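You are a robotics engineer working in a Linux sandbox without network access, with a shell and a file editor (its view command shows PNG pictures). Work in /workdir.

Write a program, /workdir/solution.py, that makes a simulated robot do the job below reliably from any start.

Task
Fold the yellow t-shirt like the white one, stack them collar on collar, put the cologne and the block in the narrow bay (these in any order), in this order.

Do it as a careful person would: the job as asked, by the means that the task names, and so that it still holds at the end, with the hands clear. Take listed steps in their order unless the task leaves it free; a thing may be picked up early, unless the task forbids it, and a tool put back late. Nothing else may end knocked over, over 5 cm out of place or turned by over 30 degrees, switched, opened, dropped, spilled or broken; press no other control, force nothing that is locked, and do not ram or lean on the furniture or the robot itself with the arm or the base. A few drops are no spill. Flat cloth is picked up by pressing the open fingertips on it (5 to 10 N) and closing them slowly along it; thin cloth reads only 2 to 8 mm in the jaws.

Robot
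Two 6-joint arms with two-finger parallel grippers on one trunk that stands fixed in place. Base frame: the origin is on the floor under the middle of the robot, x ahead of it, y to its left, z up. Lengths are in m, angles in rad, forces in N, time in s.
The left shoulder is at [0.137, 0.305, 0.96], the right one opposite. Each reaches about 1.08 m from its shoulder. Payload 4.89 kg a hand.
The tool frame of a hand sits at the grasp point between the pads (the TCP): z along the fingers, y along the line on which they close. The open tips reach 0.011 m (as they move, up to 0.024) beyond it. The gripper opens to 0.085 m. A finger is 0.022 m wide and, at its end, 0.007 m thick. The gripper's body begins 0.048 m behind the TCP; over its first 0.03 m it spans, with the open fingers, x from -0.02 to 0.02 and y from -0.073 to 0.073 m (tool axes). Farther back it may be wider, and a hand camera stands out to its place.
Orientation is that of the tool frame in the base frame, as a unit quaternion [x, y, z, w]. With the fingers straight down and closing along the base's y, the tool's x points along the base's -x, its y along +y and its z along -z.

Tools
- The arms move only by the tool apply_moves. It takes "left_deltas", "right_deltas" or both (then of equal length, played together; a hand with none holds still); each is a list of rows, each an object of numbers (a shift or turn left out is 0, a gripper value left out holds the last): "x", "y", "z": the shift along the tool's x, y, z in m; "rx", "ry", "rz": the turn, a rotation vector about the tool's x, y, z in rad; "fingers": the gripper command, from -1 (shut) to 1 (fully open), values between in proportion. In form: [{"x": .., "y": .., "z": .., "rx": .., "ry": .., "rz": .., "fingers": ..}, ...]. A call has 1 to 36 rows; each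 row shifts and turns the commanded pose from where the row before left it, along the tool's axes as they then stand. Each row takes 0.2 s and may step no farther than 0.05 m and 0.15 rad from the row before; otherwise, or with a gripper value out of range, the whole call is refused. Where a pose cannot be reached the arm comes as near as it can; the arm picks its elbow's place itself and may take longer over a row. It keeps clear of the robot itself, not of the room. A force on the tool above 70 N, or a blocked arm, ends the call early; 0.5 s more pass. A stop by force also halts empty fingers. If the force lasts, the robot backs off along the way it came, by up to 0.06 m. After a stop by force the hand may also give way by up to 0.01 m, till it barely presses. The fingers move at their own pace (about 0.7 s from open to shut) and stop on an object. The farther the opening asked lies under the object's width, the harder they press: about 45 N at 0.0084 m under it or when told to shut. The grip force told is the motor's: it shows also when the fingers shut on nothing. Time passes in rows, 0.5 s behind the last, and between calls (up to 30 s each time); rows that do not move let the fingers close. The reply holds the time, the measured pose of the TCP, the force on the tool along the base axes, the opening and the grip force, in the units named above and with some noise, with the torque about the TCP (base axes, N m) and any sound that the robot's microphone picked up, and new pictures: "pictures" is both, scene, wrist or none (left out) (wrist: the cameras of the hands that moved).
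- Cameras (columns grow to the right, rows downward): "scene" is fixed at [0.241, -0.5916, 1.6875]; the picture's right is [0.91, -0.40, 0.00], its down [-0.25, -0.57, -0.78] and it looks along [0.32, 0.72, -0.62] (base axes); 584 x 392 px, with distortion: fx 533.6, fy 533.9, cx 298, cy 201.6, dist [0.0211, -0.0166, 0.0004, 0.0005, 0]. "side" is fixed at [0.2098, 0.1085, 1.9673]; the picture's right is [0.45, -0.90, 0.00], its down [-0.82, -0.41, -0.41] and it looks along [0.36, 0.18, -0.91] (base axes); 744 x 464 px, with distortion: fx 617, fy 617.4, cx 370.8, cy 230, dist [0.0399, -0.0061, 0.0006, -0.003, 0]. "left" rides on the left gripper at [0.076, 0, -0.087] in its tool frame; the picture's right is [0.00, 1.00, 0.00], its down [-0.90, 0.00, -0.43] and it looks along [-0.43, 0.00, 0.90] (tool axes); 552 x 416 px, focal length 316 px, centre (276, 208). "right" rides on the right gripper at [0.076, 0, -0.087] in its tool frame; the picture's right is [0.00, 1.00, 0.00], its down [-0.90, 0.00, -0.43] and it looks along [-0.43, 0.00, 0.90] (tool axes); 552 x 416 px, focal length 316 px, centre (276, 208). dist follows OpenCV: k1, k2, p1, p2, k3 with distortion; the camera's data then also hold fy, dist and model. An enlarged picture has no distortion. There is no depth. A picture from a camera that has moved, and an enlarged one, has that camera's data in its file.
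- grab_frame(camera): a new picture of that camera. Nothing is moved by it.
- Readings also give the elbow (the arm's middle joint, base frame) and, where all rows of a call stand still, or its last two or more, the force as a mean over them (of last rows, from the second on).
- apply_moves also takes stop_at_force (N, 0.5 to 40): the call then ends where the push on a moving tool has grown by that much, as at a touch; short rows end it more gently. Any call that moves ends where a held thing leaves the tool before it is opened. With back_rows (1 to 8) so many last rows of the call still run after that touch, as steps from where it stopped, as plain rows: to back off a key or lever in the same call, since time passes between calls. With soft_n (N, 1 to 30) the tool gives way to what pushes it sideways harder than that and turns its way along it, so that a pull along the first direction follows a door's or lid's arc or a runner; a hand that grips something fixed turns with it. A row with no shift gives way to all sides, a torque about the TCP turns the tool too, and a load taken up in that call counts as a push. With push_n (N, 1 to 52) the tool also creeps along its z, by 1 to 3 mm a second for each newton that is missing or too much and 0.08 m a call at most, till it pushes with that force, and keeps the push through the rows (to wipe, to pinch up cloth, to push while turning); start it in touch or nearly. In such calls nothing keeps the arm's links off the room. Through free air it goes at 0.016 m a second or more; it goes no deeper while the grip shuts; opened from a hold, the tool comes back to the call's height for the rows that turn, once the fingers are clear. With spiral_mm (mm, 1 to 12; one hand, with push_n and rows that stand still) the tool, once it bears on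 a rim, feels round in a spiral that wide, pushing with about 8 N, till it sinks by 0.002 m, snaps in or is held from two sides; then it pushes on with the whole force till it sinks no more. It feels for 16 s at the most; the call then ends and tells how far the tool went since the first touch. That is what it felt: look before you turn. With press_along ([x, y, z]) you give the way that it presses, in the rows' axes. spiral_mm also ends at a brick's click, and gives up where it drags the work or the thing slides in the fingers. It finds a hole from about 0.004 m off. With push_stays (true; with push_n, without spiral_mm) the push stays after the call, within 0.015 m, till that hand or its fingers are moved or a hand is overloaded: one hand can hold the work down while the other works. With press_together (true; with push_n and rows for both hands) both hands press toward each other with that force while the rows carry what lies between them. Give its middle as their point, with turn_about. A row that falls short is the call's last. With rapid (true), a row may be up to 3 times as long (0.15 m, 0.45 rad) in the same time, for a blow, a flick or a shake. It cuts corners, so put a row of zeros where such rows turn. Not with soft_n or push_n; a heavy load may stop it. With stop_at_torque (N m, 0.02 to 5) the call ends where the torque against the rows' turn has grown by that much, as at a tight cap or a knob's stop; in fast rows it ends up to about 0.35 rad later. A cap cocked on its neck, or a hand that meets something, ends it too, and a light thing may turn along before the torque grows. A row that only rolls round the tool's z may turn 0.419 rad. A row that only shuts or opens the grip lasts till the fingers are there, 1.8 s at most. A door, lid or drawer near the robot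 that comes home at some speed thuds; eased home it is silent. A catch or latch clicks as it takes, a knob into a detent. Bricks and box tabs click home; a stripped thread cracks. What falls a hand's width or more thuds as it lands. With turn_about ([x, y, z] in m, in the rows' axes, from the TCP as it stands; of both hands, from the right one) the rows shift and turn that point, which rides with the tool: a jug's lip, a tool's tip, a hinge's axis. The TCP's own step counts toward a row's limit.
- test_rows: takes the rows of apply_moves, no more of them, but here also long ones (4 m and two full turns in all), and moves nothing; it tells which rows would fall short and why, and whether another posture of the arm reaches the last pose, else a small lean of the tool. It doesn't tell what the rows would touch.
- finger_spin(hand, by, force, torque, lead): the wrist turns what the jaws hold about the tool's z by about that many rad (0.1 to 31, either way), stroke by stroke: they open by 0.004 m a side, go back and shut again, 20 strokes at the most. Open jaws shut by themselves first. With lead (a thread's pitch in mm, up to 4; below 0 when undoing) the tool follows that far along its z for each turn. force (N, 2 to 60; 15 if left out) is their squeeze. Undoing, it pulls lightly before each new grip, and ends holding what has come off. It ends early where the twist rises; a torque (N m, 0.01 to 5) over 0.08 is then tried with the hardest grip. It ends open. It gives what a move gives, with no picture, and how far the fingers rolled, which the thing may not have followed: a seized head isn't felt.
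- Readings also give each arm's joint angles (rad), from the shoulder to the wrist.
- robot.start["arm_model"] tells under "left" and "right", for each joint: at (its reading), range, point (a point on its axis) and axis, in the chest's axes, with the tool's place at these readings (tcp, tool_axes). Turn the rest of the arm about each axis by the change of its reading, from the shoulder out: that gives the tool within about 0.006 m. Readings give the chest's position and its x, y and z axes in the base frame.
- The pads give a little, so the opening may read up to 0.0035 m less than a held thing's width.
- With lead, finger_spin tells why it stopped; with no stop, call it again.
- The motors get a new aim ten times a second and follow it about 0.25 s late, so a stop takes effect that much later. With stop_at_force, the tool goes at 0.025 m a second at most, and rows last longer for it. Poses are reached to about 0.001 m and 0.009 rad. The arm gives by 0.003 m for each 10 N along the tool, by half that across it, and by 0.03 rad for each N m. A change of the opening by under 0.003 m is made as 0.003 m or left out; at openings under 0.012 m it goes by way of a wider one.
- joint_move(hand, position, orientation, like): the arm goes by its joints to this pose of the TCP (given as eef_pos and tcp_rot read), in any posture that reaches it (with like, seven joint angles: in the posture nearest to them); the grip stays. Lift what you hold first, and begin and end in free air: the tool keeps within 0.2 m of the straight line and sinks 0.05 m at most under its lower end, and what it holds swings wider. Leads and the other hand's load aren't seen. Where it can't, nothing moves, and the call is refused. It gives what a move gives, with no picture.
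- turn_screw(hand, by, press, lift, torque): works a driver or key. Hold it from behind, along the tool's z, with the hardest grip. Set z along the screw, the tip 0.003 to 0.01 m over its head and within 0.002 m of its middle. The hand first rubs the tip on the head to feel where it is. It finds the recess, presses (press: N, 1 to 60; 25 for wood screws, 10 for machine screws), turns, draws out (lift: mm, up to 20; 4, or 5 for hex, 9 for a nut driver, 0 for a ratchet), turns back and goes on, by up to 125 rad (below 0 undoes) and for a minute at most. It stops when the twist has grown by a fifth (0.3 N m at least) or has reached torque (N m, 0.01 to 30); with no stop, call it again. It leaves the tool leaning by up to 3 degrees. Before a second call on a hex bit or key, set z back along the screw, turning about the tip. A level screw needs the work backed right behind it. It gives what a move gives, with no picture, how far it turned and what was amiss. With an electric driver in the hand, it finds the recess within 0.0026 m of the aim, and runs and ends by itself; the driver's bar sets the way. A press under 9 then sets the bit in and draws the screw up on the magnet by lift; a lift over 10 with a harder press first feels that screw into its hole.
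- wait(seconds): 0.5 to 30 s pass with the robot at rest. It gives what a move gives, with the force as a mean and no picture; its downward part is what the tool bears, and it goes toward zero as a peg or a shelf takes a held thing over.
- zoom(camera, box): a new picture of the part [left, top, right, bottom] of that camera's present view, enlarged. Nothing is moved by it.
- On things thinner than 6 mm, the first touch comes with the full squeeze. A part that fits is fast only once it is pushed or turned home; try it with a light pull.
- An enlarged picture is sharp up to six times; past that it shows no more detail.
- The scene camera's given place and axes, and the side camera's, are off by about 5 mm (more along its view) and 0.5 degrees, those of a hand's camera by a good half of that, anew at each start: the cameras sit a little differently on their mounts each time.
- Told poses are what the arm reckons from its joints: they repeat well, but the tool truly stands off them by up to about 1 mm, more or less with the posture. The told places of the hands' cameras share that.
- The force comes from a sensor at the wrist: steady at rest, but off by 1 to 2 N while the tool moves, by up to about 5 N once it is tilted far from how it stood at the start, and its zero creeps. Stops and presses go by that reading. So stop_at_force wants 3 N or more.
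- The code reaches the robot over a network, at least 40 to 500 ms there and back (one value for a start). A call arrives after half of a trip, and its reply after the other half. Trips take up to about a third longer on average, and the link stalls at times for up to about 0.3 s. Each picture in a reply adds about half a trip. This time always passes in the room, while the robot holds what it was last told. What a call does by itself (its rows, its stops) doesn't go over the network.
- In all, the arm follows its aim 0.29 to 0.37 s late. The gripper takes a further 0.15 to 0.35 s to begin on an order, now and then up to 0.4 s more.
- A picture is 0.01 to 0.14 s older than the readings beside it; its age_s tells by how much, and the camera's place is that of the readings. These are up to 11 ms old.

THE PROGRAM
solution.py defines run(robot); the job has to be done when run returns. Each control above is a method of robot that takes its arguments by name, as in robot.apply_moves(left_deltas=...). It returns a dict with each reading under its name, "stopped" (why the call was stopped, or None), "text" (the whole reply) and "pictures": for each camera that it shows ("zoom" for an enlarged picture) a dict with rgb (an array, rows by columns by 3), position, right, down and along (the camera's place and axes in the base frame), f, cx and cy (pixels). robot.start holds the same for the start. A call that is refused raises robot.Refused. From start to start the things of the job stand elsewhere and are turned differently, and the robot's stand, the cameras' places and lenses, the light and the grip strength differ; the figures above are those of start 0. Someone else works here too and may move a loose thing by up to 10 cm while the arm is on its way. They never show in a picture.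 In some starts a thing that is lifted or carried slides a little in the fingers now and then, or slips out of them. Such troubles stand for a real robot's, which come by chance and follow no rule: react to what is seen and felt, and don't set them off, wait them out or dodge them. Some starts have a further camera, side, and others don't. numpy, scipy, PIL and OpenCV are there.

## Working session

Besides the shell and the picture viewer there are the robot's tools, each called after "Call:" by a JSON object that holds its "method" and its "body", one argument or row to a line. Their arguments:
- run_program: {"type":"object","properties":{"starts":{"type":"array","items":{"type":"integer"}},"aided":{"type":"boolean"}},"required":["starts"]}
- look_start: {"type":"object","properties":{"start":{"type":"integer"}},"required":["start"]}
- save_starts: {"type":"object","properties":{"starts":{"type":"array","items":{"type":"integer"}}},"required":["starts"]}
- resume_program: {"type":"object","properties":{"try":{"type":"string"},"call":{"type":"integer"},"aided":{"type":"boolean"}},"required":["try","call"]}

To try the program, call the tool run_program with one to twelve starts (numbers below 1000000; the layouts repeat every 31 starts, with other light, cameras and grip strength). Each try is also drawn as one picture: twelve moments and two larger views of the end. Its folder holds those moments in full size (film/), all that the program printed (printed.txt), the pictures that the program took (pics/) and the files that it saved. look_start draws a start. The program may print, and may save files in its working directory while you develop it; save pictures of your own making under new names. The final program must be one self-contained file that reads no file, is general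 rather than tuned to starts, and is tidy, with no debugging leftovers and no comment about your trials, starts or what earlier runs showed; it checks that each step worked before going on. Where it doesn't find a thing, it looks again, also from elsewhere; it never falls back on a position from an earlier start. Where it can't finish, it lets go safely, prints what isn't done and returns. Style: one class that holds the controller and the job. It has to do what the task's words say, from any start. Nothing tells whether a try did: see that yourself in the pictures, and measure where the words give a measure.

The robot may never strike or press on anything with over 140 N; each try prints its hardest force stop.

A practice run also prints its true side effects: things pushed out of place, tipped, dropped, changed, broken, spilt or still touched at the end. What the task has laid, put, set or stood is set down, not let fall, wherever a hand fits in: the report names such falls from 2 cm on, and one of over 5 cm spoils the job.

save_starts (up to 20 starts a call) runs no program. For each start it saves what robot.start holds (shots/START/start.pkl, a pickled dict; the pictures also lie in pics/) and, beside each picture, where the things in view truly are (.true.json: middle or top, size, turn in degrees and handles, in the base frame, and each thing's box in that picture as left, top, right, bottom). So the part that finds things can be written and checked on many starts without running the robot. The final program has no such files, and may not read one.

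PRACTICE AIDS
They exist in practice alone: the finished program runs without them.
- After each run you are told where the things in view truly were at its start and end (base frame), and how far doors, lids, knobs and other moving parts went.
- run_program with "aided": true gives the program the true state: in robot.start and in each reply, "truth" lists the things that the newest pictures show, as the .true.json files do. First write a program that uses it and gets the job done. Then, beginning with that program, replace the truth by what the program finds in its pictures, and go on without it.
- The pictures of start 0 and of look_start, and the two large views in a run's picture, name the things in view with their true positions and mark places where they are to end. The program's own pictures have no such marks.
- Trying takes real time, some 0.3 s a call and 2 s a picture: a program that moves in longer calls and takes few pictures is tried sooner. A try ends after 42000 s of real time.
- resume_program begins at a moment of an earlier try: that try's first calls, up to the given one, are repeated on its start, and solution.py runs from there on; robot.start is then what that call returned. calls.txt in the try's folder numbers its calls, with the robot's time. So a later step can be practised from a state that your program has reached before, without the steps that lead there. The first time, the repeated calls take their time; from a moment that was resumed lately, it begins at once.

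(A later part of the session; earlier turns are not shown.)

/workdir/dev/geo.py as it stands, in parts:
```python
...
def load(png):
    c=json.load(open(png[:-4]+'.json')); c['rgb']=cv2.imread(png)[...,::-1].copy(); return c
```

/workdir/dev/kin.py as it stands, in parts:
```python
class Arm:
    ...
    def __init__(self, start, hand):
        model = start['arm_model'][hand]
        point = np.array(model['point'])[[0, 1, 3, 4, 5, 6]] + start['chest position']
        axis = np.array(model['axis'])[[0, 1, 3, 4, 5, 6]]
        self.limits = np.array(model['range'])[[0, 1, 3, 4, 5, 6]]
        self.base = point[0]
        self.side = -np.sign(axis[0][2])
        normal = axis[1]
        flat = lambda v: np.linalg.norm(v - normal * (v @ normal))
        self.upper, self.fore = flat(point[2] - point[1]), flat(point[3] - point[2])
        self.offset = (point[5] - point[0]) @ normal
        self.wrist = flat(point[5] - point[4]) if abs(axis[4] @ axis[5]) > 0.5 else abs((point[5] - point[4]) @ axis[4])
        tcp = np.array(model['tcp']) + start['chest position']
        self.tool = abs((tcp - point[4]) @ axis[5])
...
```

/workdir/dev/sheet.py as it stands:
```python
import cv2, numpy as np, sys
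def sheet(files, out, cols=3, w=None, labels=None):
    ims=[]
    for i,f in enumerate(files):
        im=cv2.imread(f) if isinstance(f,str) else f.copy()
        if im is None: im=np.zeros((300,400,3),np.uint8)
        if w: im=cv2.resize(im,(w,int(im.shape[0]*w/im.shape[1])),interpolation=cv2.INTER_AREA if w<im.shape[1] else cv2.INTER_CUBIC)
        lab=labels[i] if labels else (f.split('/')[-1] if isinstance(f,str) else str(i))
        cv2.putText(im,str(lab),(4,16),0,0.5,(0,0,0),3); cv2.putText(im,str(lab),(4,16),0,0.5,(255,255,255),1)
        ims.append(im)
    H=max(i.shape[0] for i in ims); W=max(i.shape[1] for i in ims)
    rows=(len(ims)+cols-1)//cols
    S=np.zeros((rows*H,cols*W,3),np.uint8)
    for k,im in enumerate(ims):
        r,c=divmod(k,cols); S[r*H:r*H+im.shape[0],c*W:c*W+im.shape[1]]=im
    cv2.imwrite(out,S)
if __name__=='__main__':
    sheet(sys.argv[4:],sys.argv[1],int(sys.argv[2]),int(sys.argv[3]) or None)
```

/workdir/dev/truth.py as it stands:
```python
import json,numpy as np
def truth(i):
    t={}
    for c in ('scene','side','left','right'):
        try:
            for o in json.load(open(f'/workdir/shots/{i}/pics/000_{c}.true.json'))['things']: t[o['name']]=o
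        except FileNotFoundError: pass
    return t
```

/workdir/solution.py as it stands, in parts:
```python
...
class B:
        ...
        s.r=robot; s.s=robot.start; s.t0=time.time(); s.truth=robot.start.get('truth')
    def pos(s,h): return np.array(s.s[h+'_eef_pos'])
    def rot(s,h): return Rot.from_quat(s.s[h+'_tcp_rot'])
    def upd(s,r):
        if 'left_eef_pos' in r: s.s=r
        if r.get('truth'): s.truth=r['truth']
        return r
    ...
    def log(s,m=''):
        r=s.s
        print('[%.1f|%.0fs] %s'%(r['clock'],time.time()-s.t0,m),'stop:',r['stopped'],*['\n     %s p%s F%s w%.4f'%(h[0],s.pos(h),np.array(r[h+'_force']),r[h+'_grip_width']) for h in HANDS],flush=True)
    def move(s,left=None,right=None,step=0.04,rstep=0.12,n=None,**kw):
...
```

View /workdir/view/a.png

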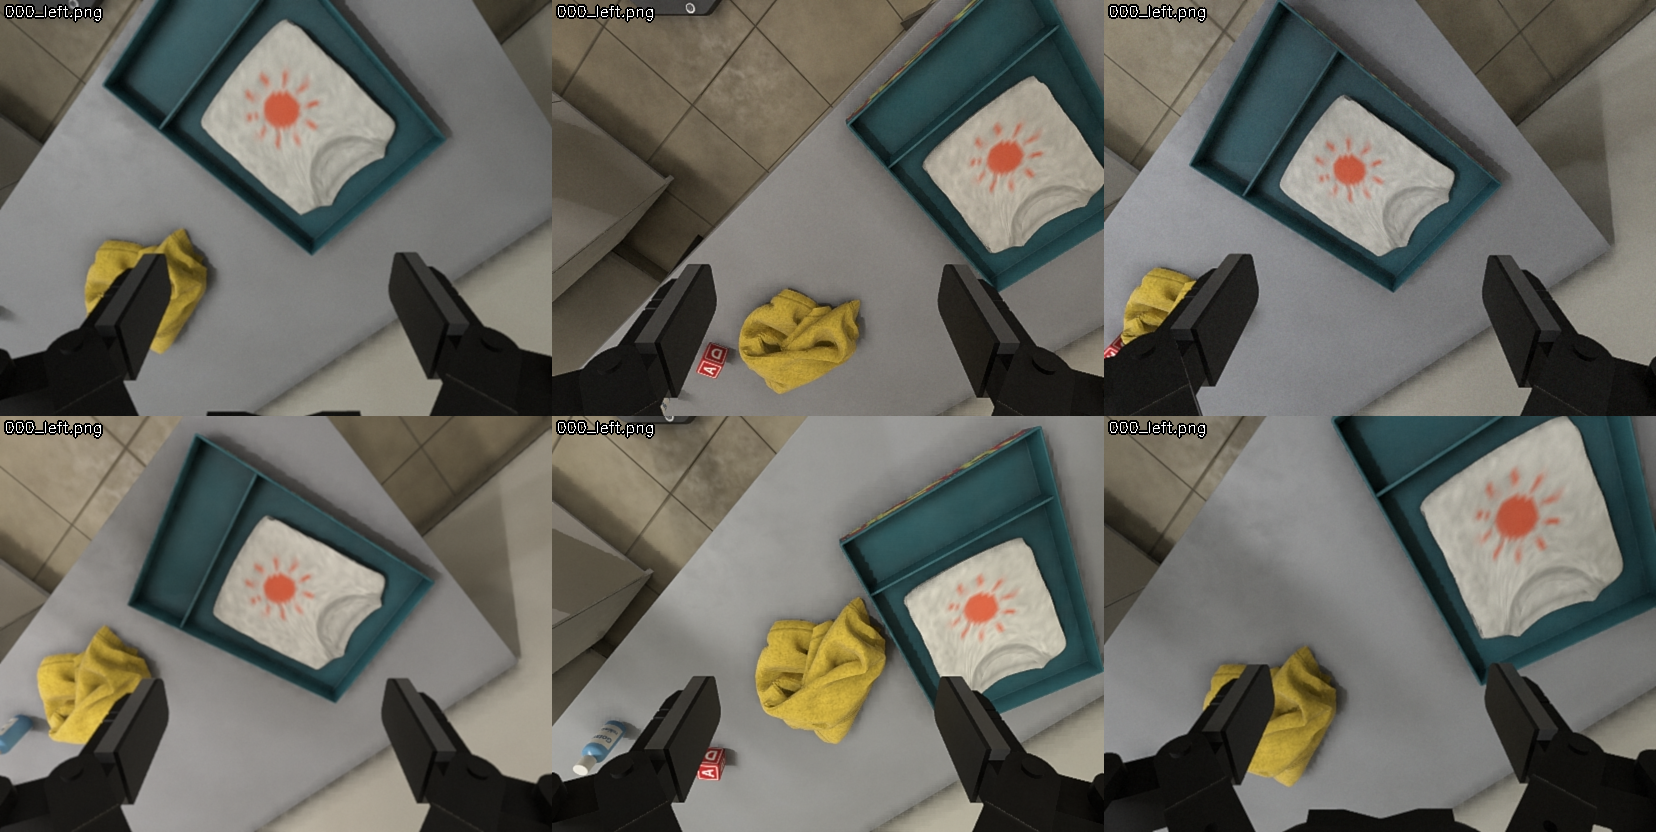

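```bash
mkdir -p /workdir/src; cd /workdir; cat > src/a_core.py <<'E'
"""Fold the yellow t-shirt, stack it on the white one and put cologne and block into the narrow bay."""
import cv2
import numpy as np
from scipy import ndimage, optimize
from scipy.spatial.transform import Rotation

HANDS = ('left', 'right')
UP = np.array([0.0, 0.0, 1.0])
TIP = 0.024                      # the shut fingertips reach this far beyond the TCP
OPEN = 0.085
CAMERA = np.array([0.076, 0.0, -0.087])
FINGERS_DOWN = np.diag([-1.0, 1.0, -1.0])
TRAY_HEIGHT, PILE_HEIGHT, TRAY_FLOOR = 0.034, 0.022, 0.004
BLOCK_SIDE = 0.04
BOTTLE_RADIUS, BOTTLE_BODY, BOTTLE_HEIGHT = 0.018, 0.062, 0.09


class Failed(Exception):
    """A step could not be done."""


def unit(v):
    v = np.asarray(v, float)
    return v / np.maximum(np.linalg.norm(v, axis=-1, keepdims=True), 1e-9)


def heading(angle):
    return np.stack([np.cos(angle), np.sin(angle)], -1)


def angle_of(v):
    return np.arctan2(v[..., 1], v[..., 0])


def left_of(v):
    return np.stack([-v[..., 1], v[..., 0]], -1)


def wrap(angle):
    return (angle + np.pi) % (2 * np.pi) - np.pi


def length(v):
    return np.linalg.norm(v, axis=-1)


def at_height(xy, z):
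    xy = np.asarray(xy, float)
    return np.concatenate([xy, np.broadcast_to(z, xy.shape[:-1])[..., None]], -1)


def disc(radius):
    return cv2.getStructuringElement(cv2.MORPH_ELLIPSE, (2 * int(radius) + 1,) * 2)


def morph(mask, operation, radius):
    return cv2.morphologyEx(mask.astype(np.uint8), operation, disc(radius)) > 0


def largest(mask):
    count, labels, stats, _ = cv2.connectedComponentsWithStats(mask.astype(np.uint8))
    return labels == 1 + np.argmax(stats[1:, cv2.CC_STAT_AREA]) if count > 1 else mask & False


class Job:
    """Controller and job.

    A hand pose is the vector [x, y, z, yaw, lean x, lean y, opening]: the place of the fingertips, the way
    that the hand camera faces, the lean of the fingers away from straight down, and the opening of the jaws.
    """

    def __init__(self, robot):
        self.robot = robot
        self.state = robot.start
        self.arms = {hand: self.measure_arm(hand) for hand in HANDS}
        self.opening = {hand: self.state[hand + '_grip_width'] for hand in HANDS}
        self.z = 0.75
        self.table = self.tray = self.pile = self.bay = None
        self.things = {}

    def note(self, text):
        print('%6.1f s: %s' % (self.state['clock'], text), flush=True)

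    # ---------------------------------------------------------------- kinematics

    def measure_arm(self, hand):
        """Link lengths and joint ranges from the robot's own arm model."""
        model, joints = self.state['arm_model'][hand], [0, 1, 3, 4, 5, 6]
        point = np.array(model['point'])[joints] + self.state['chest position']
        axis = np.array(model['axis'])[joints]
        tcp = np.array(model['tcp']) + self.state['chest position']
        return dict(base=point[0], side=-np.sign(axis[0][2]), limits=np.array(model['range'])[joints],
                    upper=length(np.cross(point[2] - point[1], axis[1])),
                    fore=length(np.cross(point[3] - point[2], axis[1])),
                    offset=(point[4] - point[0]) @ axis[1], wrist=abs((point[5] - point[4]) @ axis[4]),
                    tool=abs((tcp - point[4]) @ axis[5]))

    @staticmethod
    def frame(pose):
        """TCP position and rotation matrix of one pose or of an array of poses."""
        flat = np.reshape(pose, (-1, 7))
        swing = Rotation.from_rotvec(at_height(-left_of(flat[:, 4:6]), 0.0))
        turn = (swing * Rotation.from_rotvec(flat[:, 3:4] * UP)).as_matrix() @ FINGERS_DOWN
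        turn = turn.reshape(np.shape(pose)[:-1] + (3, 3))
        return pose[..., :3] - TIP * turn[..., 2], turn

    def bearing(self, hand, point):
        return angle_of(np.asarray(point)[..., :2] - self.arms[hand]['base'][:2])

    def distance(self, hand, point):
        return length(np.asarray(point)[..., :2] - self.arms[hand]['base'][:2])

    def pose(self, hand, point, yaw, tilt=0.0, opening=None):
        """A pose that is tilted about the jaws' line; the yaw is unwound to lie within the wrist's range."""
        bearing = self.bearing(hand, point)
        return np.array([*point, bearing + wrap(yaw - bearing), *(tilt * heading(yaw)),
                         self.opening[hand] if opening is None else opening])

    def now(self, hand):
        """The measured pose of a hand."""
        turn = Rotation.from_quat(self.state[hand + '_tcp_rot'])
        along = turn.apply(UP)
        lean = unit(along[:2]) * np.arccos(np.clip(-along[2], -1, 1))
        facing = (Rotation.from_rotvec(at_height(left_of(lean), 0.0)) * turn).apply([-1.0, 0, 0])
        pose = self.pose(hand, np.array(self.state[hand + '_eef_pos']) + TIP * along, angle_of(facing))
        pose[4:6] = lean
        return pose

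    def joints(self, hand, pose):
        """Joint angles, spare reach, and the chain shoulder, elbow, wrists, TCP, camera."""
        arm = self.arms[hand]
        tcp, turn = self.frame(pose)
        along, across = turn[..., 2], turn[..., 0]
        centre = tcp - arm['tool'] * along
        radius = np.maximum(self.distance(hand, centre), abs(arm['offset']) + 1e-6)
        azimuth = self.bearing(hand, centre) - np.arcsin(arm['offset'] / radius)
        out, normal = at_height(heading(azimuth), 0.0), at_height(left_of(heading(azimuth)), 0.0)
        hinge = unit(np.cross(along, normal))
        wrist = centre - arm['wrist'] * hinge
        far, high = ((wrist - arm['base']) * out).sum(-1), wrist[..., 2] - arm['base'][2]
        span = np.hypot(far, high)
        upper, fore = arm['upper'], arm['fore']
        bend = np.arccos(np.clip((span ** 2 - upper ** 2 - fore ** 2) / (2 * upper * fore), -1, 1))
        lift = np.arctan2(far, high) - np.arctan2(fore * np.sin(bend), upper + fore * np.cos(bend))
        pitch = lift + bend - np.arctan2((hinge * out).sum(-1), hinge[..., 2]) + np.pi / 2
        roll = np.arctan2((np.cross(hinge, across) * along).sum(-1), -(hinge * across).sum(-1))
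        angles = np.stack([-arm['side'] * azimuth, lift, bend, (pitch + 1.3) % (2 * np.pi) - 1.3,
                           np.arccos(np.clip(-arm['side'] * (along * normal).sum(-1), -1, 1)),
                           arm['side'] * roll], -1)
        shoulder = arm['base'] + arm['offset'] * normal
        elbow = arm['base'] + upper * (out * np.sin(lift)[..., None] + UP * np.cos(lift)[..., None])
        chain = [shoulder, elbow + arm['offset'] * normal, elbow, wrist - arm['offset'] * normal, wrist, centre,
                 tcp - 0.05 * along, tcp + turn @ CAMERA]
        return angles, upper + fore - span, np.stack(chain, -2)

    def feasible(self, hand, pose, spare=0.008):
        """Whether the arm reaches these poses and keeps off the table and the wall behind it."""
        angles, left, chain = self.joints(hand, pose)
        limits = self.arms[hand]['limits']
        good = (left >= spare) & (np.sin(angles[..., 4]) > 0.45)
        good &= ((angles > limits[:, 0] + 0.12) & (angles < limits[:, 1] - 0.12)).all(-1)
        good &= (chain[..., 3:6, 2].min(-1) > self.z + 0.125) & (chain[..., 7, 2] > self.z + 0.042)
        if self.table:
            good &= self.on_table(chain[..., :2])[..., 1].max(-1) < self.table['size'][1] - 0.075
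        return good

    def leaned(self, hand, poses, spare=0.008):
        """How far each pose must lean away from the shoulder to be reached (nan where nothing helps)."""
        amounts = np.arange(0.0, 1.45, 0.05)
        trials = np.repeat(poses[..., None, :], len(amounts), -2)
        trials[..., 4:6] += heading(self.bearing(hand, poses))[..., None, :] * amounts[:, None]
        good = self.feasible(hand, trials, spare) & (length(trials[..., 4:6]) < 1.45)
        return np.where(good.any(-1), amounts[good.argmax(-1)], np.nan)

    def within_reach(self, hand, pose):
        """The pose with as much outward lean as it needs."""
        pose = np.array(pose, float)
        pose[4:6] += heading(self.bearing(hand, pose)) * np.nan_to_num(self.leaned(hand, pose), nan=0.6)
        return pose

    def body(self, hand, pose):
        """Points along the links of an arm."""
        chain = self.joints(hand, pose)[2]
        steps = np.linspace(0, 1, 8)[:, None]
        return np.concatenate([chain[..., None, i, :] * (1 - steps) + chain[..., None, i + 1, :] * steps
                               for i in range(chain.shape[-2] - 1)], -2)

    def arm_gap(self, poses):
        """Least distance between the middle lines of the two arms."""
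        one, other = (self.body(hand, poses[hand]) for hand in HANDS)
        return length(one[..., None, :] - other[..., None, :, :]).min()

    # ---------------------------------------------------------------- motion

    def read(self, reply):
        if 'left_eef_pos' in reply:
            self.state = reply
        return reply

    def move(self, paths, speed=0.24, rest=0, **options):
        """Play lists of poses (equally many for each hand) and return why the motion was stopped, if it was."""
        ends = {hand: [self.now(hand)] + [np.asarray(p, float) for p in path] for hand, path in paths.items()}
        dense = {hand: [ends[hand][0]] for hand in paths}
        for leg in range(len(next(iter(paths.values())))):
            count = 1
            for hand in paths:
                a, b = ends[hand][leg:leg + 2]
                count = max(count, length(self.frame(b)[0] - self.frame(a)[0]) / (0.2 * speed),
                            np.hypot(b[3] - a[3], length(b[4:6] - a[4:6])) / 0.135, abs(b[6] - a[6]) / 0.03)
            for hand in paths:
                dense[hand] += list(np.linspace(*ends[hand][leg:leg + 2], int(np.ceil(count - 0.02)) + 1)[1:])
        dense = {hand: self.keep_in_reach(hand, np.array(poses)) for hand, poses in dense.items()}
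        rows = self.rows(dense)
        for hand in paths:
            rows[hand] += [{}] * rest
        for first in range(0, len(next(iter(rows.values()))), 36):
            batch = {hand + '_deltas': rows[hand][first:first + 36] for hand in paths}
            reply = self.read(self.robot.apply_moves(**batch, **options))
            for hand in paths:
                told = [row['fingers'] for row in batch[hand + '_deltas'] if 'fingers' in row]
                if told:
                    self.opening[hand] = (told[-1] + 1) / 2 * OPEN
            if reply['stopped']:
                return reply['stopped']
        return None

    def keep_in_reach(self, hand, poses):
        """Add outward lean, smoothly, wherever a path would leave the arm's reach."""
        need = np.nan_to_num(self.leaned(hand, poses, 0.003))
        need[0] = 0.0
        index = np.arange(len(poses))
        need = np.maximum((need[None] - 0.06 * abs(index[:, None] - index[None])).max(1), 0)
        need[0] = 0.0
        poses[:, 4:6] += heading(self.bearing(hand, poses)) * need[:, None]
        return poses

    def rows(self, dense):
        """Rows for apply_moves; a step that is too long for one row is split."""
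        frames = {hand: self.frame(poses) for hand, poses in dense.items()}
        rows = {hand: [] for hand in dense}
        for i in range(len(next(iter(dense.values()))) - 1):
            steps = {hand: (tcp[i + 1] - tcp[i], Rotation.from_matrix(turn[i].T @ turn[i + 1]).as_rotvec())
                     for hand, (tcp, turn) in frames.items()}
            parts = max(1, *(int(np.ceil(max(length(s) / 0.0498, length(t) / 0.149))) for s, t in steps.values()))
            for hand, (shift, turn) in steps.items():
                for part in range(parts):
                    axes = frames[hand][1][i] @ Rotation.from_rotvec(turn * part / parts).as_matrix()
                    values = np.concatenate([axes.T @ shift, turn]) / parts
                    row = dict(zip(('x', 'y', 'z', 'rx', 'ry', 'rz'), map(float, values)))
                    if abs(dense[hand][i + 1, 6] - dense[hand][i, 6]) > 1e-5:
                        row['fingers'] = float(np.clip(2 * dense[hand][i + 1, 6] / OPEN - 1, -1, 1))
                    rows[hand].append(row)
        return rows

    @staticmethod
    def shifted(pose, by=(0, 0, 0), z=None, opening=None):
        pose = np.array(pose, float)
        pose[:len(by)] += by
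        if z is not None:
            pose[2] = z
        if opening is not None:
            pose[6] = opening
        return pose

    def route(self, hand, goal, clearance=0.15):
        """Three poses that take a hand up, across and down to its goal."""
        start = self.now(hand)
        level = self.z + clearance
        return [self.within_reach(hand, self.shifted(start, z=level)) if start[2] < level - 0.01 else start,
                self.within_reach(hand, self.shifted(goal, z=level)) if goal[2] < level - 0.01 else goal, goal]

    def home(self, hand):
        base = self.arms[hand]['base']
        return self.pose(hand, [base[0] + 0.36, base[1], self.z + 0.3], 0.0, opening=OPEN)

    def travel(self, goals, clearance=0.15):
        """Take hands to their goals through free air; an idle hand that is in the way goes home meanwhile."""
        paths = {hand: self.route(hand, goal, clearance) for hand, goal in goals.items()}
        for idle in set(HANDS) - set(goals):
            busy, = goals
            stations = [self.now(busy), *paths[busy]]
            between = np.concatenate([np.linspace(a, b, 4) for a, b in zip(stations, stations[1:])])
            if self.arm_gap({busy: between, idle: self.now(idle)}) < 0.22:
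                self.move({idle: self.route(idle, self.home(idle), 0.2)})
        return self.move(paths)

    def touch_down(self, hands, depth, force=5.0):
        """Lower hands by at most depth; true if they met something."""
        return bool(self.move({hand: [self.shifted(self.now(hand), [0, 0, -depth])] for hand in hands},
                              speed=0.05, stop_at_force=force))

    def width(self, hand):
        return self.state[hand + '_grip_width']
E
cat > src/b_see.py <<'E'

    # ---------------------------------------------------------------- pictures

    @staticmethod
    def project(picture, points):
        """Pixel places of points in the base frame."""
        offset = np.asarray(points, float) - picture['position']
        depth = np.maximum(offset @ picture['along'], 1e-3)
        x, y = offset @ picture['right'] / depth, offset @ picture['down'] / depth
        if picture.get('dist') is not None:
            k1, k2, p1, p2, k3 = picture['dist']
            r2 = np.minimum(x * x + y * y, 1.0)
            gain = 1 + k1 * r2 + k2 * r2 ** 2 + k3 * r2 ** 3
            x, y = (x * gain + 2 * p1 * x * y + p2 * (r2 + 2 * x * x),
                    y * gain + p1 * (r2 + 2 * y * y) + 2 * p2 * x * y)
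        pixels = np.stack([picture['cx'] + picture['f'] * x, picture['cy'] + picture.get('fy', picture['f']) * y], -1)
        return np.clip(pixels, -1e4, 1e4)

    @staticmethod
    def ray(picture, pixels):
        pixels = np.asarray(pixels, float)
        x, y = (pixels[..., 0] - picture['cx']) / picture['f'], (pixels[..., 1] - picture['cy']) / picture['f']
        return unit(x[..., None] * picture['right'] + y[..., None] * picture['down'] + picture['along'])

    def unproject(self, picture, pixels, z):
        """Where the rays through pixels meet the level z."""
        ray = self.ray(picture, pixels)
        return (picture['position'] + ray * ((z - picture['position'][2]) / np.minimum(ray[..., 2:], -0.05)))[..., :2]

    def prepare(self, picture, camera):
        """Add to a picture the mask of the pixels that the robot does not hide."""
        picture = dict(picture)
        hidden = np.zeros(picture['rgb'].shape[:2], np.uint8)
        for hand in HANDS:
            pose = self.now(hand)
            tcp, turn = self.frame(pose)
            gap = self.width(hand) / 2
            for side in (-1, 1):
                box = [[x, side * y, z] for x, z, ys in ((0.014, 0.026 - 0.15 * gap, (gap - 0.003, gap + 0.012)),
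                                                         (0.022, -0.02, (gap - 0.006, gap + 0.03)),
                                                         (0.024, -0.06, (0.0, 0.075)))
                       for y in ys for x in (x, -x)]
                pixels = self.project(picture, tcp + np.array(box) @ turn.T)
                cv2.fillConvexPoly(hidden, cv2.convexHull(pixels.astype(np.int32)), 1)
            if hand != camera:
                for point in self.body(hand, pose):
                    depth = (point - picture['position']) @ picture['along']
                    if depth > 0.1:
                        centre = tuple(int(v) for v in self.project(picture, point))
                        cv2.circle(hidden, centre, int(picture['f'] * 0.08 / depth), 1, -1)
        picture['free'] = ~morph(hidden, cv2.MORPH_DILATE, max(1, picture['f'] / 70))
        return picture

    def snap(self, camera):
        return self.prepare(self.read(self.robot.grab_frame(camera=camera))['pictures'][camera], camera)

    @staticmethod
    def grid(centre, size, step):
        """Table places of the cells of a square map; seen from above, x runs along its columns."""
        ticks = (np.arange(int(size / step)) + 0.5) * step - size / 2
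        return np.stack(np.meshgrid(centre[0] + ticks, centre[1] - ticks), -1)

    @staticmethod
    def place_of(grid, cells):
        step = grid[0, 1, 0] - grid[0, 0, 0]
        return grid[0, 0] + np.asarray(cells, float) * [step, -step]

    @staticmethod
    def cell_of(grid, places):
        step = grid[0, 1, 0] - grid[0, 0, 0]
        return (np.asarray(places) - grid[0, 0]) / [step, -step]

    def rectify(self, picture, grid, z):
        """The picture as a map of the level z, and where it is valid."""
        pixels = self.project(picture, at_height(grid, z)).astype(np.float32)
        colour = cv2.remap(picture['rgb'], pixels, None, cv2.INTER_CUBIC, borderMode=cv2.BORDER_REPLICATE)
        return colour.astype(np.float32), cv2.remap(picture['free'].astype(np.uint8), pixels, None, cv2.INTER_NEAREST) > 0

    @staticmethod
    def coloured(rgb, colour):
        """Mask of the pixels of one of the job's colours."""
        r, g, b = np.moveaxis(cv2.GaussianBlur(rgb.astype(np.float32), (0, 0), 0.8) + 4, -1, 0)
        if colour == 'yellow':
            return (b < 0.56 * r) & (b < 0.62 * g) & (g > 0.66 * r) & (g < 1.04 * r) & (r > 40)
        if colour == 'red':
            return (g < 0.62 * r) & (b < 0.64 * r) & (b > 0.68 * g) & (r > 45)
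        if colour == 'orange':
            return (g < 0.64 * r) & (b < 0.5 * r) & (r > 60)
        if colour == 'teal':
            return (r < 0.78 * g) & (b > 0.82 * g) & (b < 1.25 * g) & (g < 135)
        return (r < 0.72 * b) & (g < 0.94 * b) & (g > 0.68 * b) & (b > 70)

    def blob(self, picture, colour):
        """Pixel at the middle of the largest patch of a colour, or None."""
        patch = largest(morph(self.coloured(picture['rgb'], colour) & picture['free'], cv2.MORPH_OPEN, 2))
        return np.argwhere(patch).mean(0)[::-1] if patch.sum() > 250 else None

    def view_pose(self, hand, target, height, yaw=None):
        """A reachable pose from which the hand camera looks at a table place as steeply as it can."""
        bearing = self.bearing(hand, target)
        options = np.array([(back, tilt, h) for back in np.arange(-0.04, 0.5, 0.02)
                            for tilt in np.arange(-0.3, 1.1, 0.05) for h in height * np.array([1.0, 0.9, 0.8])])
        back, tilt, h = options.T
        off_axis = np.arctan2(back, h) - tilt - 0.445
        facing = bearing if yaw is None else yaw
        poses = np.zeros((len(options), 7))
        poses[:, 3], poses[:, 4:6], poses[:, 6] = facing, tilt[:, None] * heading(facing), OPEN
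        tcp, turn = self.frame(poses)
        poses[:, :3] = at_height(target - back[:, None] * heading(facing), self.z + h) - tcp - turn @ CAMERA
        cost = abs(np.arctan2(back, h)) + 4 * abs(off_axis + 0.16) + 1.5 * (1 - h / height)
        cost[~self.feasible(hand, poses, 0.02) | (self.distance(hand, poses) < 0.3)] = np.inf
        if not np.isfinite(cost.min()):
            raise Failed('no place to look from')
        return poses[cost.argmin()]

    def nearer_hand(self, point):
        return min(HANDS, key=lambda hand: self.distance(hand, point))

    def look(self, target, height=0.5, hand=None):
        hand = hand or self.nearer_hand(target)
        self.travel({hand: self.view_pose(hand, np.asarray(target), height)})
        return self.snap(hand)

    # ---------------------------------------------------------------- the table and what stands on it

    def on_table(self, points):
        """Coordinates along the table's front edge and from there to the wall."""
        return (np.asarray(points) - self.table['corner']) @ self.table['axes'].T

    def table_margin(self, points):
        inside = self.on_table(points)
        return np.minimum(inside, self.table['size'] - inside).min(-1)

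    def fit_table(self, pictures, heap):
        """The rectangle round the heap that best holds the table's colour."""
        step = 0.005
        grid = self.grid(heap, 2.4, step)
        votes, weights = np.zeros(grid.shape[:2]), np.full(grid.shape[:2], 1e-3)
        ring = abs(length(grid - heap) - 0.19) < 0.06
        for picture in pictures:
            rgb, valid = self.rectify(picture, grid, self.z)
            wanted = np.any([self.coloured(rgb, c) for c in ('yellow', 'teal')], 0)
            logs = np.log(cv2.GaussianBlur(rgb, (0, 0), 1.0) + 4)
            tint, light = logs[..., 0] + logs[..., 1] - 2 * logs[..., 2], logs.mean(-1)
            sample = valid & ~morph(wanted, cv2.MORPH_DILATE, 3) & (ring if (ring & valid).sum() > 800 else True)
            sample &= tint < np.percentile(tint[sample], 30) + 0.06
            like = (abs(tint - np.median(tint[sample])) < 0.11) & (abs(light - np.median(light[sample])) < 0.4)
            weight = valid * (picture['f'] / length(at_height(grid, self.z) - picture['position']) / 500) ** 2
            weight = weight * (4.0 if picture.get('dist') is None else 1.0)
            votes += weight * np.where(like | wanted, 1.0, -1.0)
            weights += weight
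        score = (votes / weights - 0.15 * (weights < 2e-3)).astype(np.float32)
        middle = len(score) // 2

        def best_box(angle):
            spin = cv2.getRotationMatrix2D((middle - 0.5, middle - 0.5), -np.degrees(angle), 1)
            turned = cv2.warpAffine(score, spin, score.shape, borderValue=-0.15)
            top, bottom, left, right = middle - 20, middle + 20, middle - 20, middle + 20
            for _ in range(3):
                line = turned[top:bottom].sum(0)
                left, right = middle - 1 - np.cumsum(line[middle - 1::-1]).argmax(), middle + 1 + np.cumsum(line[middle:]).argmax()
                line = turned[:, left:right].sum(1)
                top, bottom = middle - 1 - np.cumsum(line[middle - 1::-1]).argmax(), middle + 1 + np.cumsum(line[middle:]).argmax()
            return turned[top:bottom, left:right].sum(), angle, (left, right, top, bottom)

        angle = max(best_box(a) for a in np.radians(np.arange(-45, 45, 3)))[1]
        _, angle, (left, right, top, bottom) = max(best_box(a) for a in angle + np.radians(np.arange(-2, 2.1, 0.25)))
        axes = np.array([heading(angle), left_of(heading(angle))])
        size = np.array([right - left, bottom - top]) * step
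        centre = heap + np.array([(left + right) / 2 - middle, middle - (top + bottom) / 2]) * step @ axes
        if size[1] > size[0]:
            axes, size = axes[::-1], size[::-1]
        back = axes[1] * np.sign(axes[1] @ centre)
        axes = np.array([-left_of(back), back])
        self.table = dict(corner=centre - size / 2 @ axes, axes=axes, size=size)

    def fit_rectangle(self, grid, mask):
        """Centre, long direction and (length, width) of the smallest rectangle round a mask."""
        corners = self.place_of(grid, cv2.boxPoints(cv2.minAreaRect(np.argwhere(mask)[:, ::-1].astype(np.float32))))
        sides = sorted([corners[1] - corners[0], corners[2] - corners[1]], key=length, reverse=True)
        return dict(centre=corners.mean(0), along=unit(sides[0]), size=length(np.array(sides)))

    @staticmethod
    def within(box, points):
        """Coordinates of points along and across a rectangle, from its centre."""
        return (np.asarray(points) - box['centre']) @ np.array([box['along'], left_of(box['along'])]).T

    def outside(self, box, points):
        """Distance of points from a rectangle, negative within it."""
        over = abs(self.within(box, points)) - box['size'] / 2
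        return length(np.maximum(over, 0)) + np.minimum(over.max(-1), 0)

    def fit_tray(self, picture, near):
        """Find the tray and its narrow bay; false if the picture does not show all of it."""
        grid = self.grid(near, 0.8, 0.001)
        rgb, valid = self.rectify(picture, grid, self.z + TRAY_HEIGHT)
        teal = largest(morph(self.coloured(rgb, 'teal') & valid, cv2.MORPH_OPEN, 4))
        if teal.sum() < 15000:
            return False
        tray = self.fit_rectangle(grid, teal)
        inner = self.outside(tray, grid) < 0
        if (inner & ~valid).sum() > 0.06 * inner.sum() or abs(tray['size'][0] / tray['size'][1] - 1.47) > 0.12:
            self.tray = self.tray or tray
            return False
        along, across = np.moveaxis(self.within(tray, grid), -1, 0)
        if along[teal].mean() > 0:
            tray['along'], along = -tray['along'], -along
        strip = teal & (abs(across) < 0.4 * tray['size'][1])
        ticks = np.round((along[strip] + tray['size'][0] / 2) * 1000).astype(int).clip(0)
        profile = np.bincount(ticks, rgb[strip].sum(-1)) / np.maximum(np.bincount(ticks), 1)
        ridge = ndimage.gaussian_filter1d(profile, 1) - ndimage.median_filter(profile, 15)
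        divider = (60 + ridge[60:100].argmax()) / 1000
        self.tray = tray
        self.bay = dict(centre=tray['centre'] + tray['along'] * (divider - tray['size'][0]) / 2,
                        along=left_of(tray['along']), size=np.array([tray['size'][1] - 0.006, divider - 0.004]))
        return True

    def fit_pile(self, picture):
        """Find the folded white shirt in the tray; its direction 'along' points to its collar."""
        grid = self.grid(self.tray['centre'], 0.5, 0.001)
        rgb, valid = self.rectify(picture, grid, self.z + PILE_HEIGHT)
        inner = (self.outside(self.tray, grid) < -0.008) & valid
        bright = inner & (rgb[..., 0] > 0.88 * rgb[..., 1]) & (rgb[..., 0] > 0.55 * np.percentile(rgb[inner][:, 0], 90))
        shirt = ndimage.binary_fill_holes(largest(morph(bright, cv2.MORPH_OPEN, 3)))
        if shirt.sum() < 20000:
            return False
        pile = self.fit_rectangle(grid, shirt)
        along = self.within(pile, grid[shirt])[:, 0]
        rim = pile['size'][0] / 2 - 0.02
        if (along > rim).sum() > (along < -rim).sum():
            pile['along'] = -pile['along']
        self.pile = pile
        return True

    @staticmethod
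    def solid(name, x, y, yaw, z):
        """Points whose hull is the coloured part of the block or the cologne."""
        if name == 'block':
            rim, height = heading(yaw + np.pi / 4 + np.arange(4) * np.pi / 2) * (BLOCK_SIDE - 0.002) / 2 ** 0.5, BLOCK_SIDE
        else:
            rim, height = heading(np.arange(16) * np.pi / 8) * BOTTLE_RADIUS, BOTTLE_BODY
        return np.concatenate([at_height(rim + [x, y], z + 0.001), at_height(rim + [x, y], z + height)])

    def fit_thing(self, name, picture, floor=0.0, in_tray=False):
        """Best match of the block's or the cologne's outline in a picture: (quality, place, yaw) or None."""
        mask = self.coloured(picture['rgb'], 'red' if name == 'block' else 'blue') & picture['free']
        places = self.unproject(picture, np.argwhere(mask)[:, ::-1], self.z + floor + 0.025)
        keep = self.table_margin(places) > -0.03
        keep &= (self.outside(self.bay, places) < 0.012) if in_tray else (self.outside(self.tray, places) > 0.006)
        mask[mask] = keep
        if not mask.any():
            return None
        scale = picture['f'] / np.median(length(at_height(places[keep], self.z) - picture['position']))
        mask = morph(mask, cv2.MORPH_OPEN, scale * 0.001)
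        count, labels, stats, _ = cv2.connectedComponentsWithStats(morph(mask, cv2.MORPH_DILATE, scale * 0.016).astype(np.uint8))
        best = None
        for label in 1 + np.argsort(-stats[1:, cv2.CC_STAT_AREA])[:4]:
            pixels = np.argwhere(mask & (labels == label))[:, ::-1].astype(np.float32)
            if len(pixels) < (0.012 * scale) ** 2:
                continue
            hull = cv2.convexHull(pixels)
            area = cv2.contourArea(hull)

            def mismatch(v):
                model = cv2.convexHull(self.project(picture, self.solid(name, *v, self.z + floor)).astype(np.float32))
                common = cv2.intersectConvexConvex(hull, model)[0]
                return 1 - common / (area + cv2.contourArea(model) - common)

            middle = self.unproject(picture, pixels.mean(0), self.z + floor + 0.028)
            for yaw in (0.0, 0.52, 1.05) if name == 'block' else (0.0,):
                start = np.array([*middle, yaw])
                fit = optimize.minimize(mismatch, start, method='Nelder-Mead', options=dict(
                    initial_simplex=start + np.vstack([np.zeros(3), np.diag([0.006, 0.006, 0.25])]), xatol=3e-3, fatol=2e-3))
                if best is None or 1 - fit.fun > best[0]:
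                    best = (1 - fit.fun, fit.x[:2], fit.x[2])
        return best
E
cat > dev/build.sh <<'E'
#!/bin/bash
# usage: build.sh [dev tail]
cd /workdir; cat src/[a-y]_*.py ${1:-src/z_run.py} > solution.py; python3 -m py_compile solution.py
E
chmod +x dev/build.sh; cat > dev/lib.py <<'E'
import glob,pickle,sys,time,json
sys.path.insert(0,'/workdir/dev')
from sheet import sheet
from truth import truth
exec(''.join(open(f).read() for f in sorted(glob.glob('/workdir/src/[a-y]_*.py'))))
np.set_printoptions(precision=3,suppress=True,linewidth=220)
class Fake:
    def __init__(s,i): s.start=pickle.load(open(f'/workdir/shots/{i}/start.pkl','rb'))
def bgr(a): return np.clip(a,0,255).astype(np.uint8)[...,::-1].copy()
def poly(j,im,grid,pts,col,closed=True,t=1): cv2.polylines(im,[np.round(j.cell_of(grid,pts)).astype(np.int32)],closed,col,t)
def boxpts(b): return b['centre']+np.array([[1,1],[1,-1],[-1,-1],[-1,1]])*b['size']/2@np.array([b['along'],left_of(b['along'])])
def tablepts(t): return t['corner']+np.array([[0,0],[1,0],[1,1],[0,1]])*t['size']@t['axes']
E
cat > dev/t_table.py <<'E'
from lib import *
ims=[]; T={}
for i in range(31):
    j=Job(Fake(i)); j.z=0.74; t=truth(i); pics={c:j.prepare(p,c) for c,p in j.state['pictures'].items()}
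    b=j.blob(pics['scene'],'yellow'); heap=j.unproject(pics['scene'],b,0.77); tb=j.blob(pics['scene'],'teal'); tr=j.unproject(pics['scene'],tb,0.76)
    t0=time.time(); j.fit_table(list(pics.values()),heap); T[i]=j.table
    print(i,'heap err',heap-t['yellow t-shirt']['centre'][:2],'tray-bay %.2f'%length(tr-t['narrow bay']['top'][:2]),j.table['corner'],j.table['size'],'%.1f'%np.degrees(angle_of(j.table['axes'][1])),'%.1fs'%(time.time()-t0))
    g=j.grid([0.8,0],2.2,0.007); im=np.zeros(g.shape[:2]+(3,))
    for c in('scene','side','right','left'):
        a,v=j.rectify(pics[c],g,0.74); im[v]=a[v]
    im=bgr(im); poly(j,im,g,tablepts(j.table),(0,255,0)); ims.append(im[:,:260])
sheet(ims,'/workdir/view/a.png',8)
pickle.dump(T,open('/workdir/dev/tables.pkl','wb'))
E
python3 dev/t_table.py
```

```text
0 heap err [-0.008 -0.017] tray-bay 0.09 [0.181 0.615] [1.195 0.625] 45.0 0.3s
1 heap err [0.027 0.005] tray-bay 0.16 [0.117 0.711] [1.2   0.605] 44.5 0.2s
2 heap err [ 0.026 -0.008] tray-bay 0.12 [ 0.258 -0.018] [1.11  0.615] 45.5 0.2s
3 heap err [-0.014  0.028] tray-bay 0.08 [0.138 0.661] [1.175 0.61 ] 45.2 0.2s
4 heap err [ 0.01  -0.028] tray-bay 0.12 [0.565 0.261] [1.19  0.615] 0.0 0.3s
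5 heap err [ 0.005 -0.005] tray-bay 0.13 [0.178 0.694] [1.195 0.62 ] 44.8 0.2s
6 heap err [0.002 0.031] tray-bay 0.20 [0.565 0.322] [1.195 0.625] 0.0 0.2s
7 heap err [-0.02   0.019] tray-bay 0.11 [0.176 0.695] [1.195 0.625] 45.0 0.2s
8 heap err [-0.018  0.032] tray-bay 0.04 [0.112 0.694] [1.185 0.605] 45.2 0.2s
9 heap err [ 0.016 -0.016] tray-bay 0.12 [ 0.249 -0.086] [1.18 0.62] 45.2 0.3s
10 heap err [ 0.002 -0.004] tray-bay 0.13 [0.162 0.7  ] [1.175 0.625] 45.0 0.3s
11 heap err [-0.    -0.012] tray-bay 0.11 [0.32 0.06] [1.19  0.615] 44.8 0.3s
12 heap err [ 0.013 -0.009] tray-bay 0.12 [ 0.244 -0.015] [1.19 0.62] 45.0 0.3s
13 heap err [-0.001 -0.006] tray-bay 0.12 [0.211 0.671] [1.17  0.625] 44.0 0.3s
14 heap err [ 0.021 -0.017] tray-bay 0.13 [0.212 0.667] [1.2   0.625] 44.2 0.3s
15 heap err [-0.004  0.033] tray-bay 0.14 [0.613 0.367] [1.19  0.625] 0.0 0.2s
16 heap err [-0.011  0.025] tray-bay 0.14 [0.567 0.314] [1.205 0.62 ] 0.0 0.3s
17 heap err [ 0.017 -0.028] tray-bay 0.11 [0.156 0.716] [1.18  0.625] 44.8 0.3s
18 heap err [-0.002 -0.004] tray-bay 0.14 [0.134 0.66 ] [1.205 0.62 ] 45.0 0.3s
19 heap err [-0.014  0.017] tray-bay 0.12 [0.616 0.261] [1.195 0.615] 0.0 0.3s
20 heap err [ 0.002 -0.014] tray-bay 0.12 [0.105 0.693] [1.2   0.625] 45.0 0.2s
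21 heap err [0.002 0.039] tray-bay 0.12 [0.613 0.358] [1.16  0.625] 0.0 0.2s
22 heap err [ 0.01  -0.003] tray-bay 0.12 [0.139 0.727] [1.19 0.63] 45.2 0.3s
23 heap err [ 0.002 -0.007] tray-bay 0.13 [0.615 0.266] [1.2   0.625] 0.0 0.3s
24 heap err [-0.014 -0.007] tray-bay 0.12 [0.613 0.366] [1.2   0.625] 0.0 0.2s
25 heap err [0.001 0.005] tray-bay 0.15 [0.158 0.639] [1.215 0.625] 45.2 0.2s
26 heap err [-0.005 -0.021] tray-bay 0.11 [0.566 0.305] [1.185 0.625] 0.0 0.3s
27 heap err [ 0.002 -0.006] tray-bay 0.13 [0.167 0.638] [1.21 0.62] 44.8 0.3s
28 heap err [ 0.001 -0.011] tray-bay 0.13 [0.612 0.36 ] [1.175 0.625] 0.0 0.2s
29 heap err [ 0.016 -0.008] tray-bay 0.14 [0.56  0.318] [1.205 0.63 ] 0.0 0.2s
30 heap err [ 0.005 -0.006] tray-bay 0.13 [0.611 0.215] [1.19  0.625] 0.0 0.2s
```

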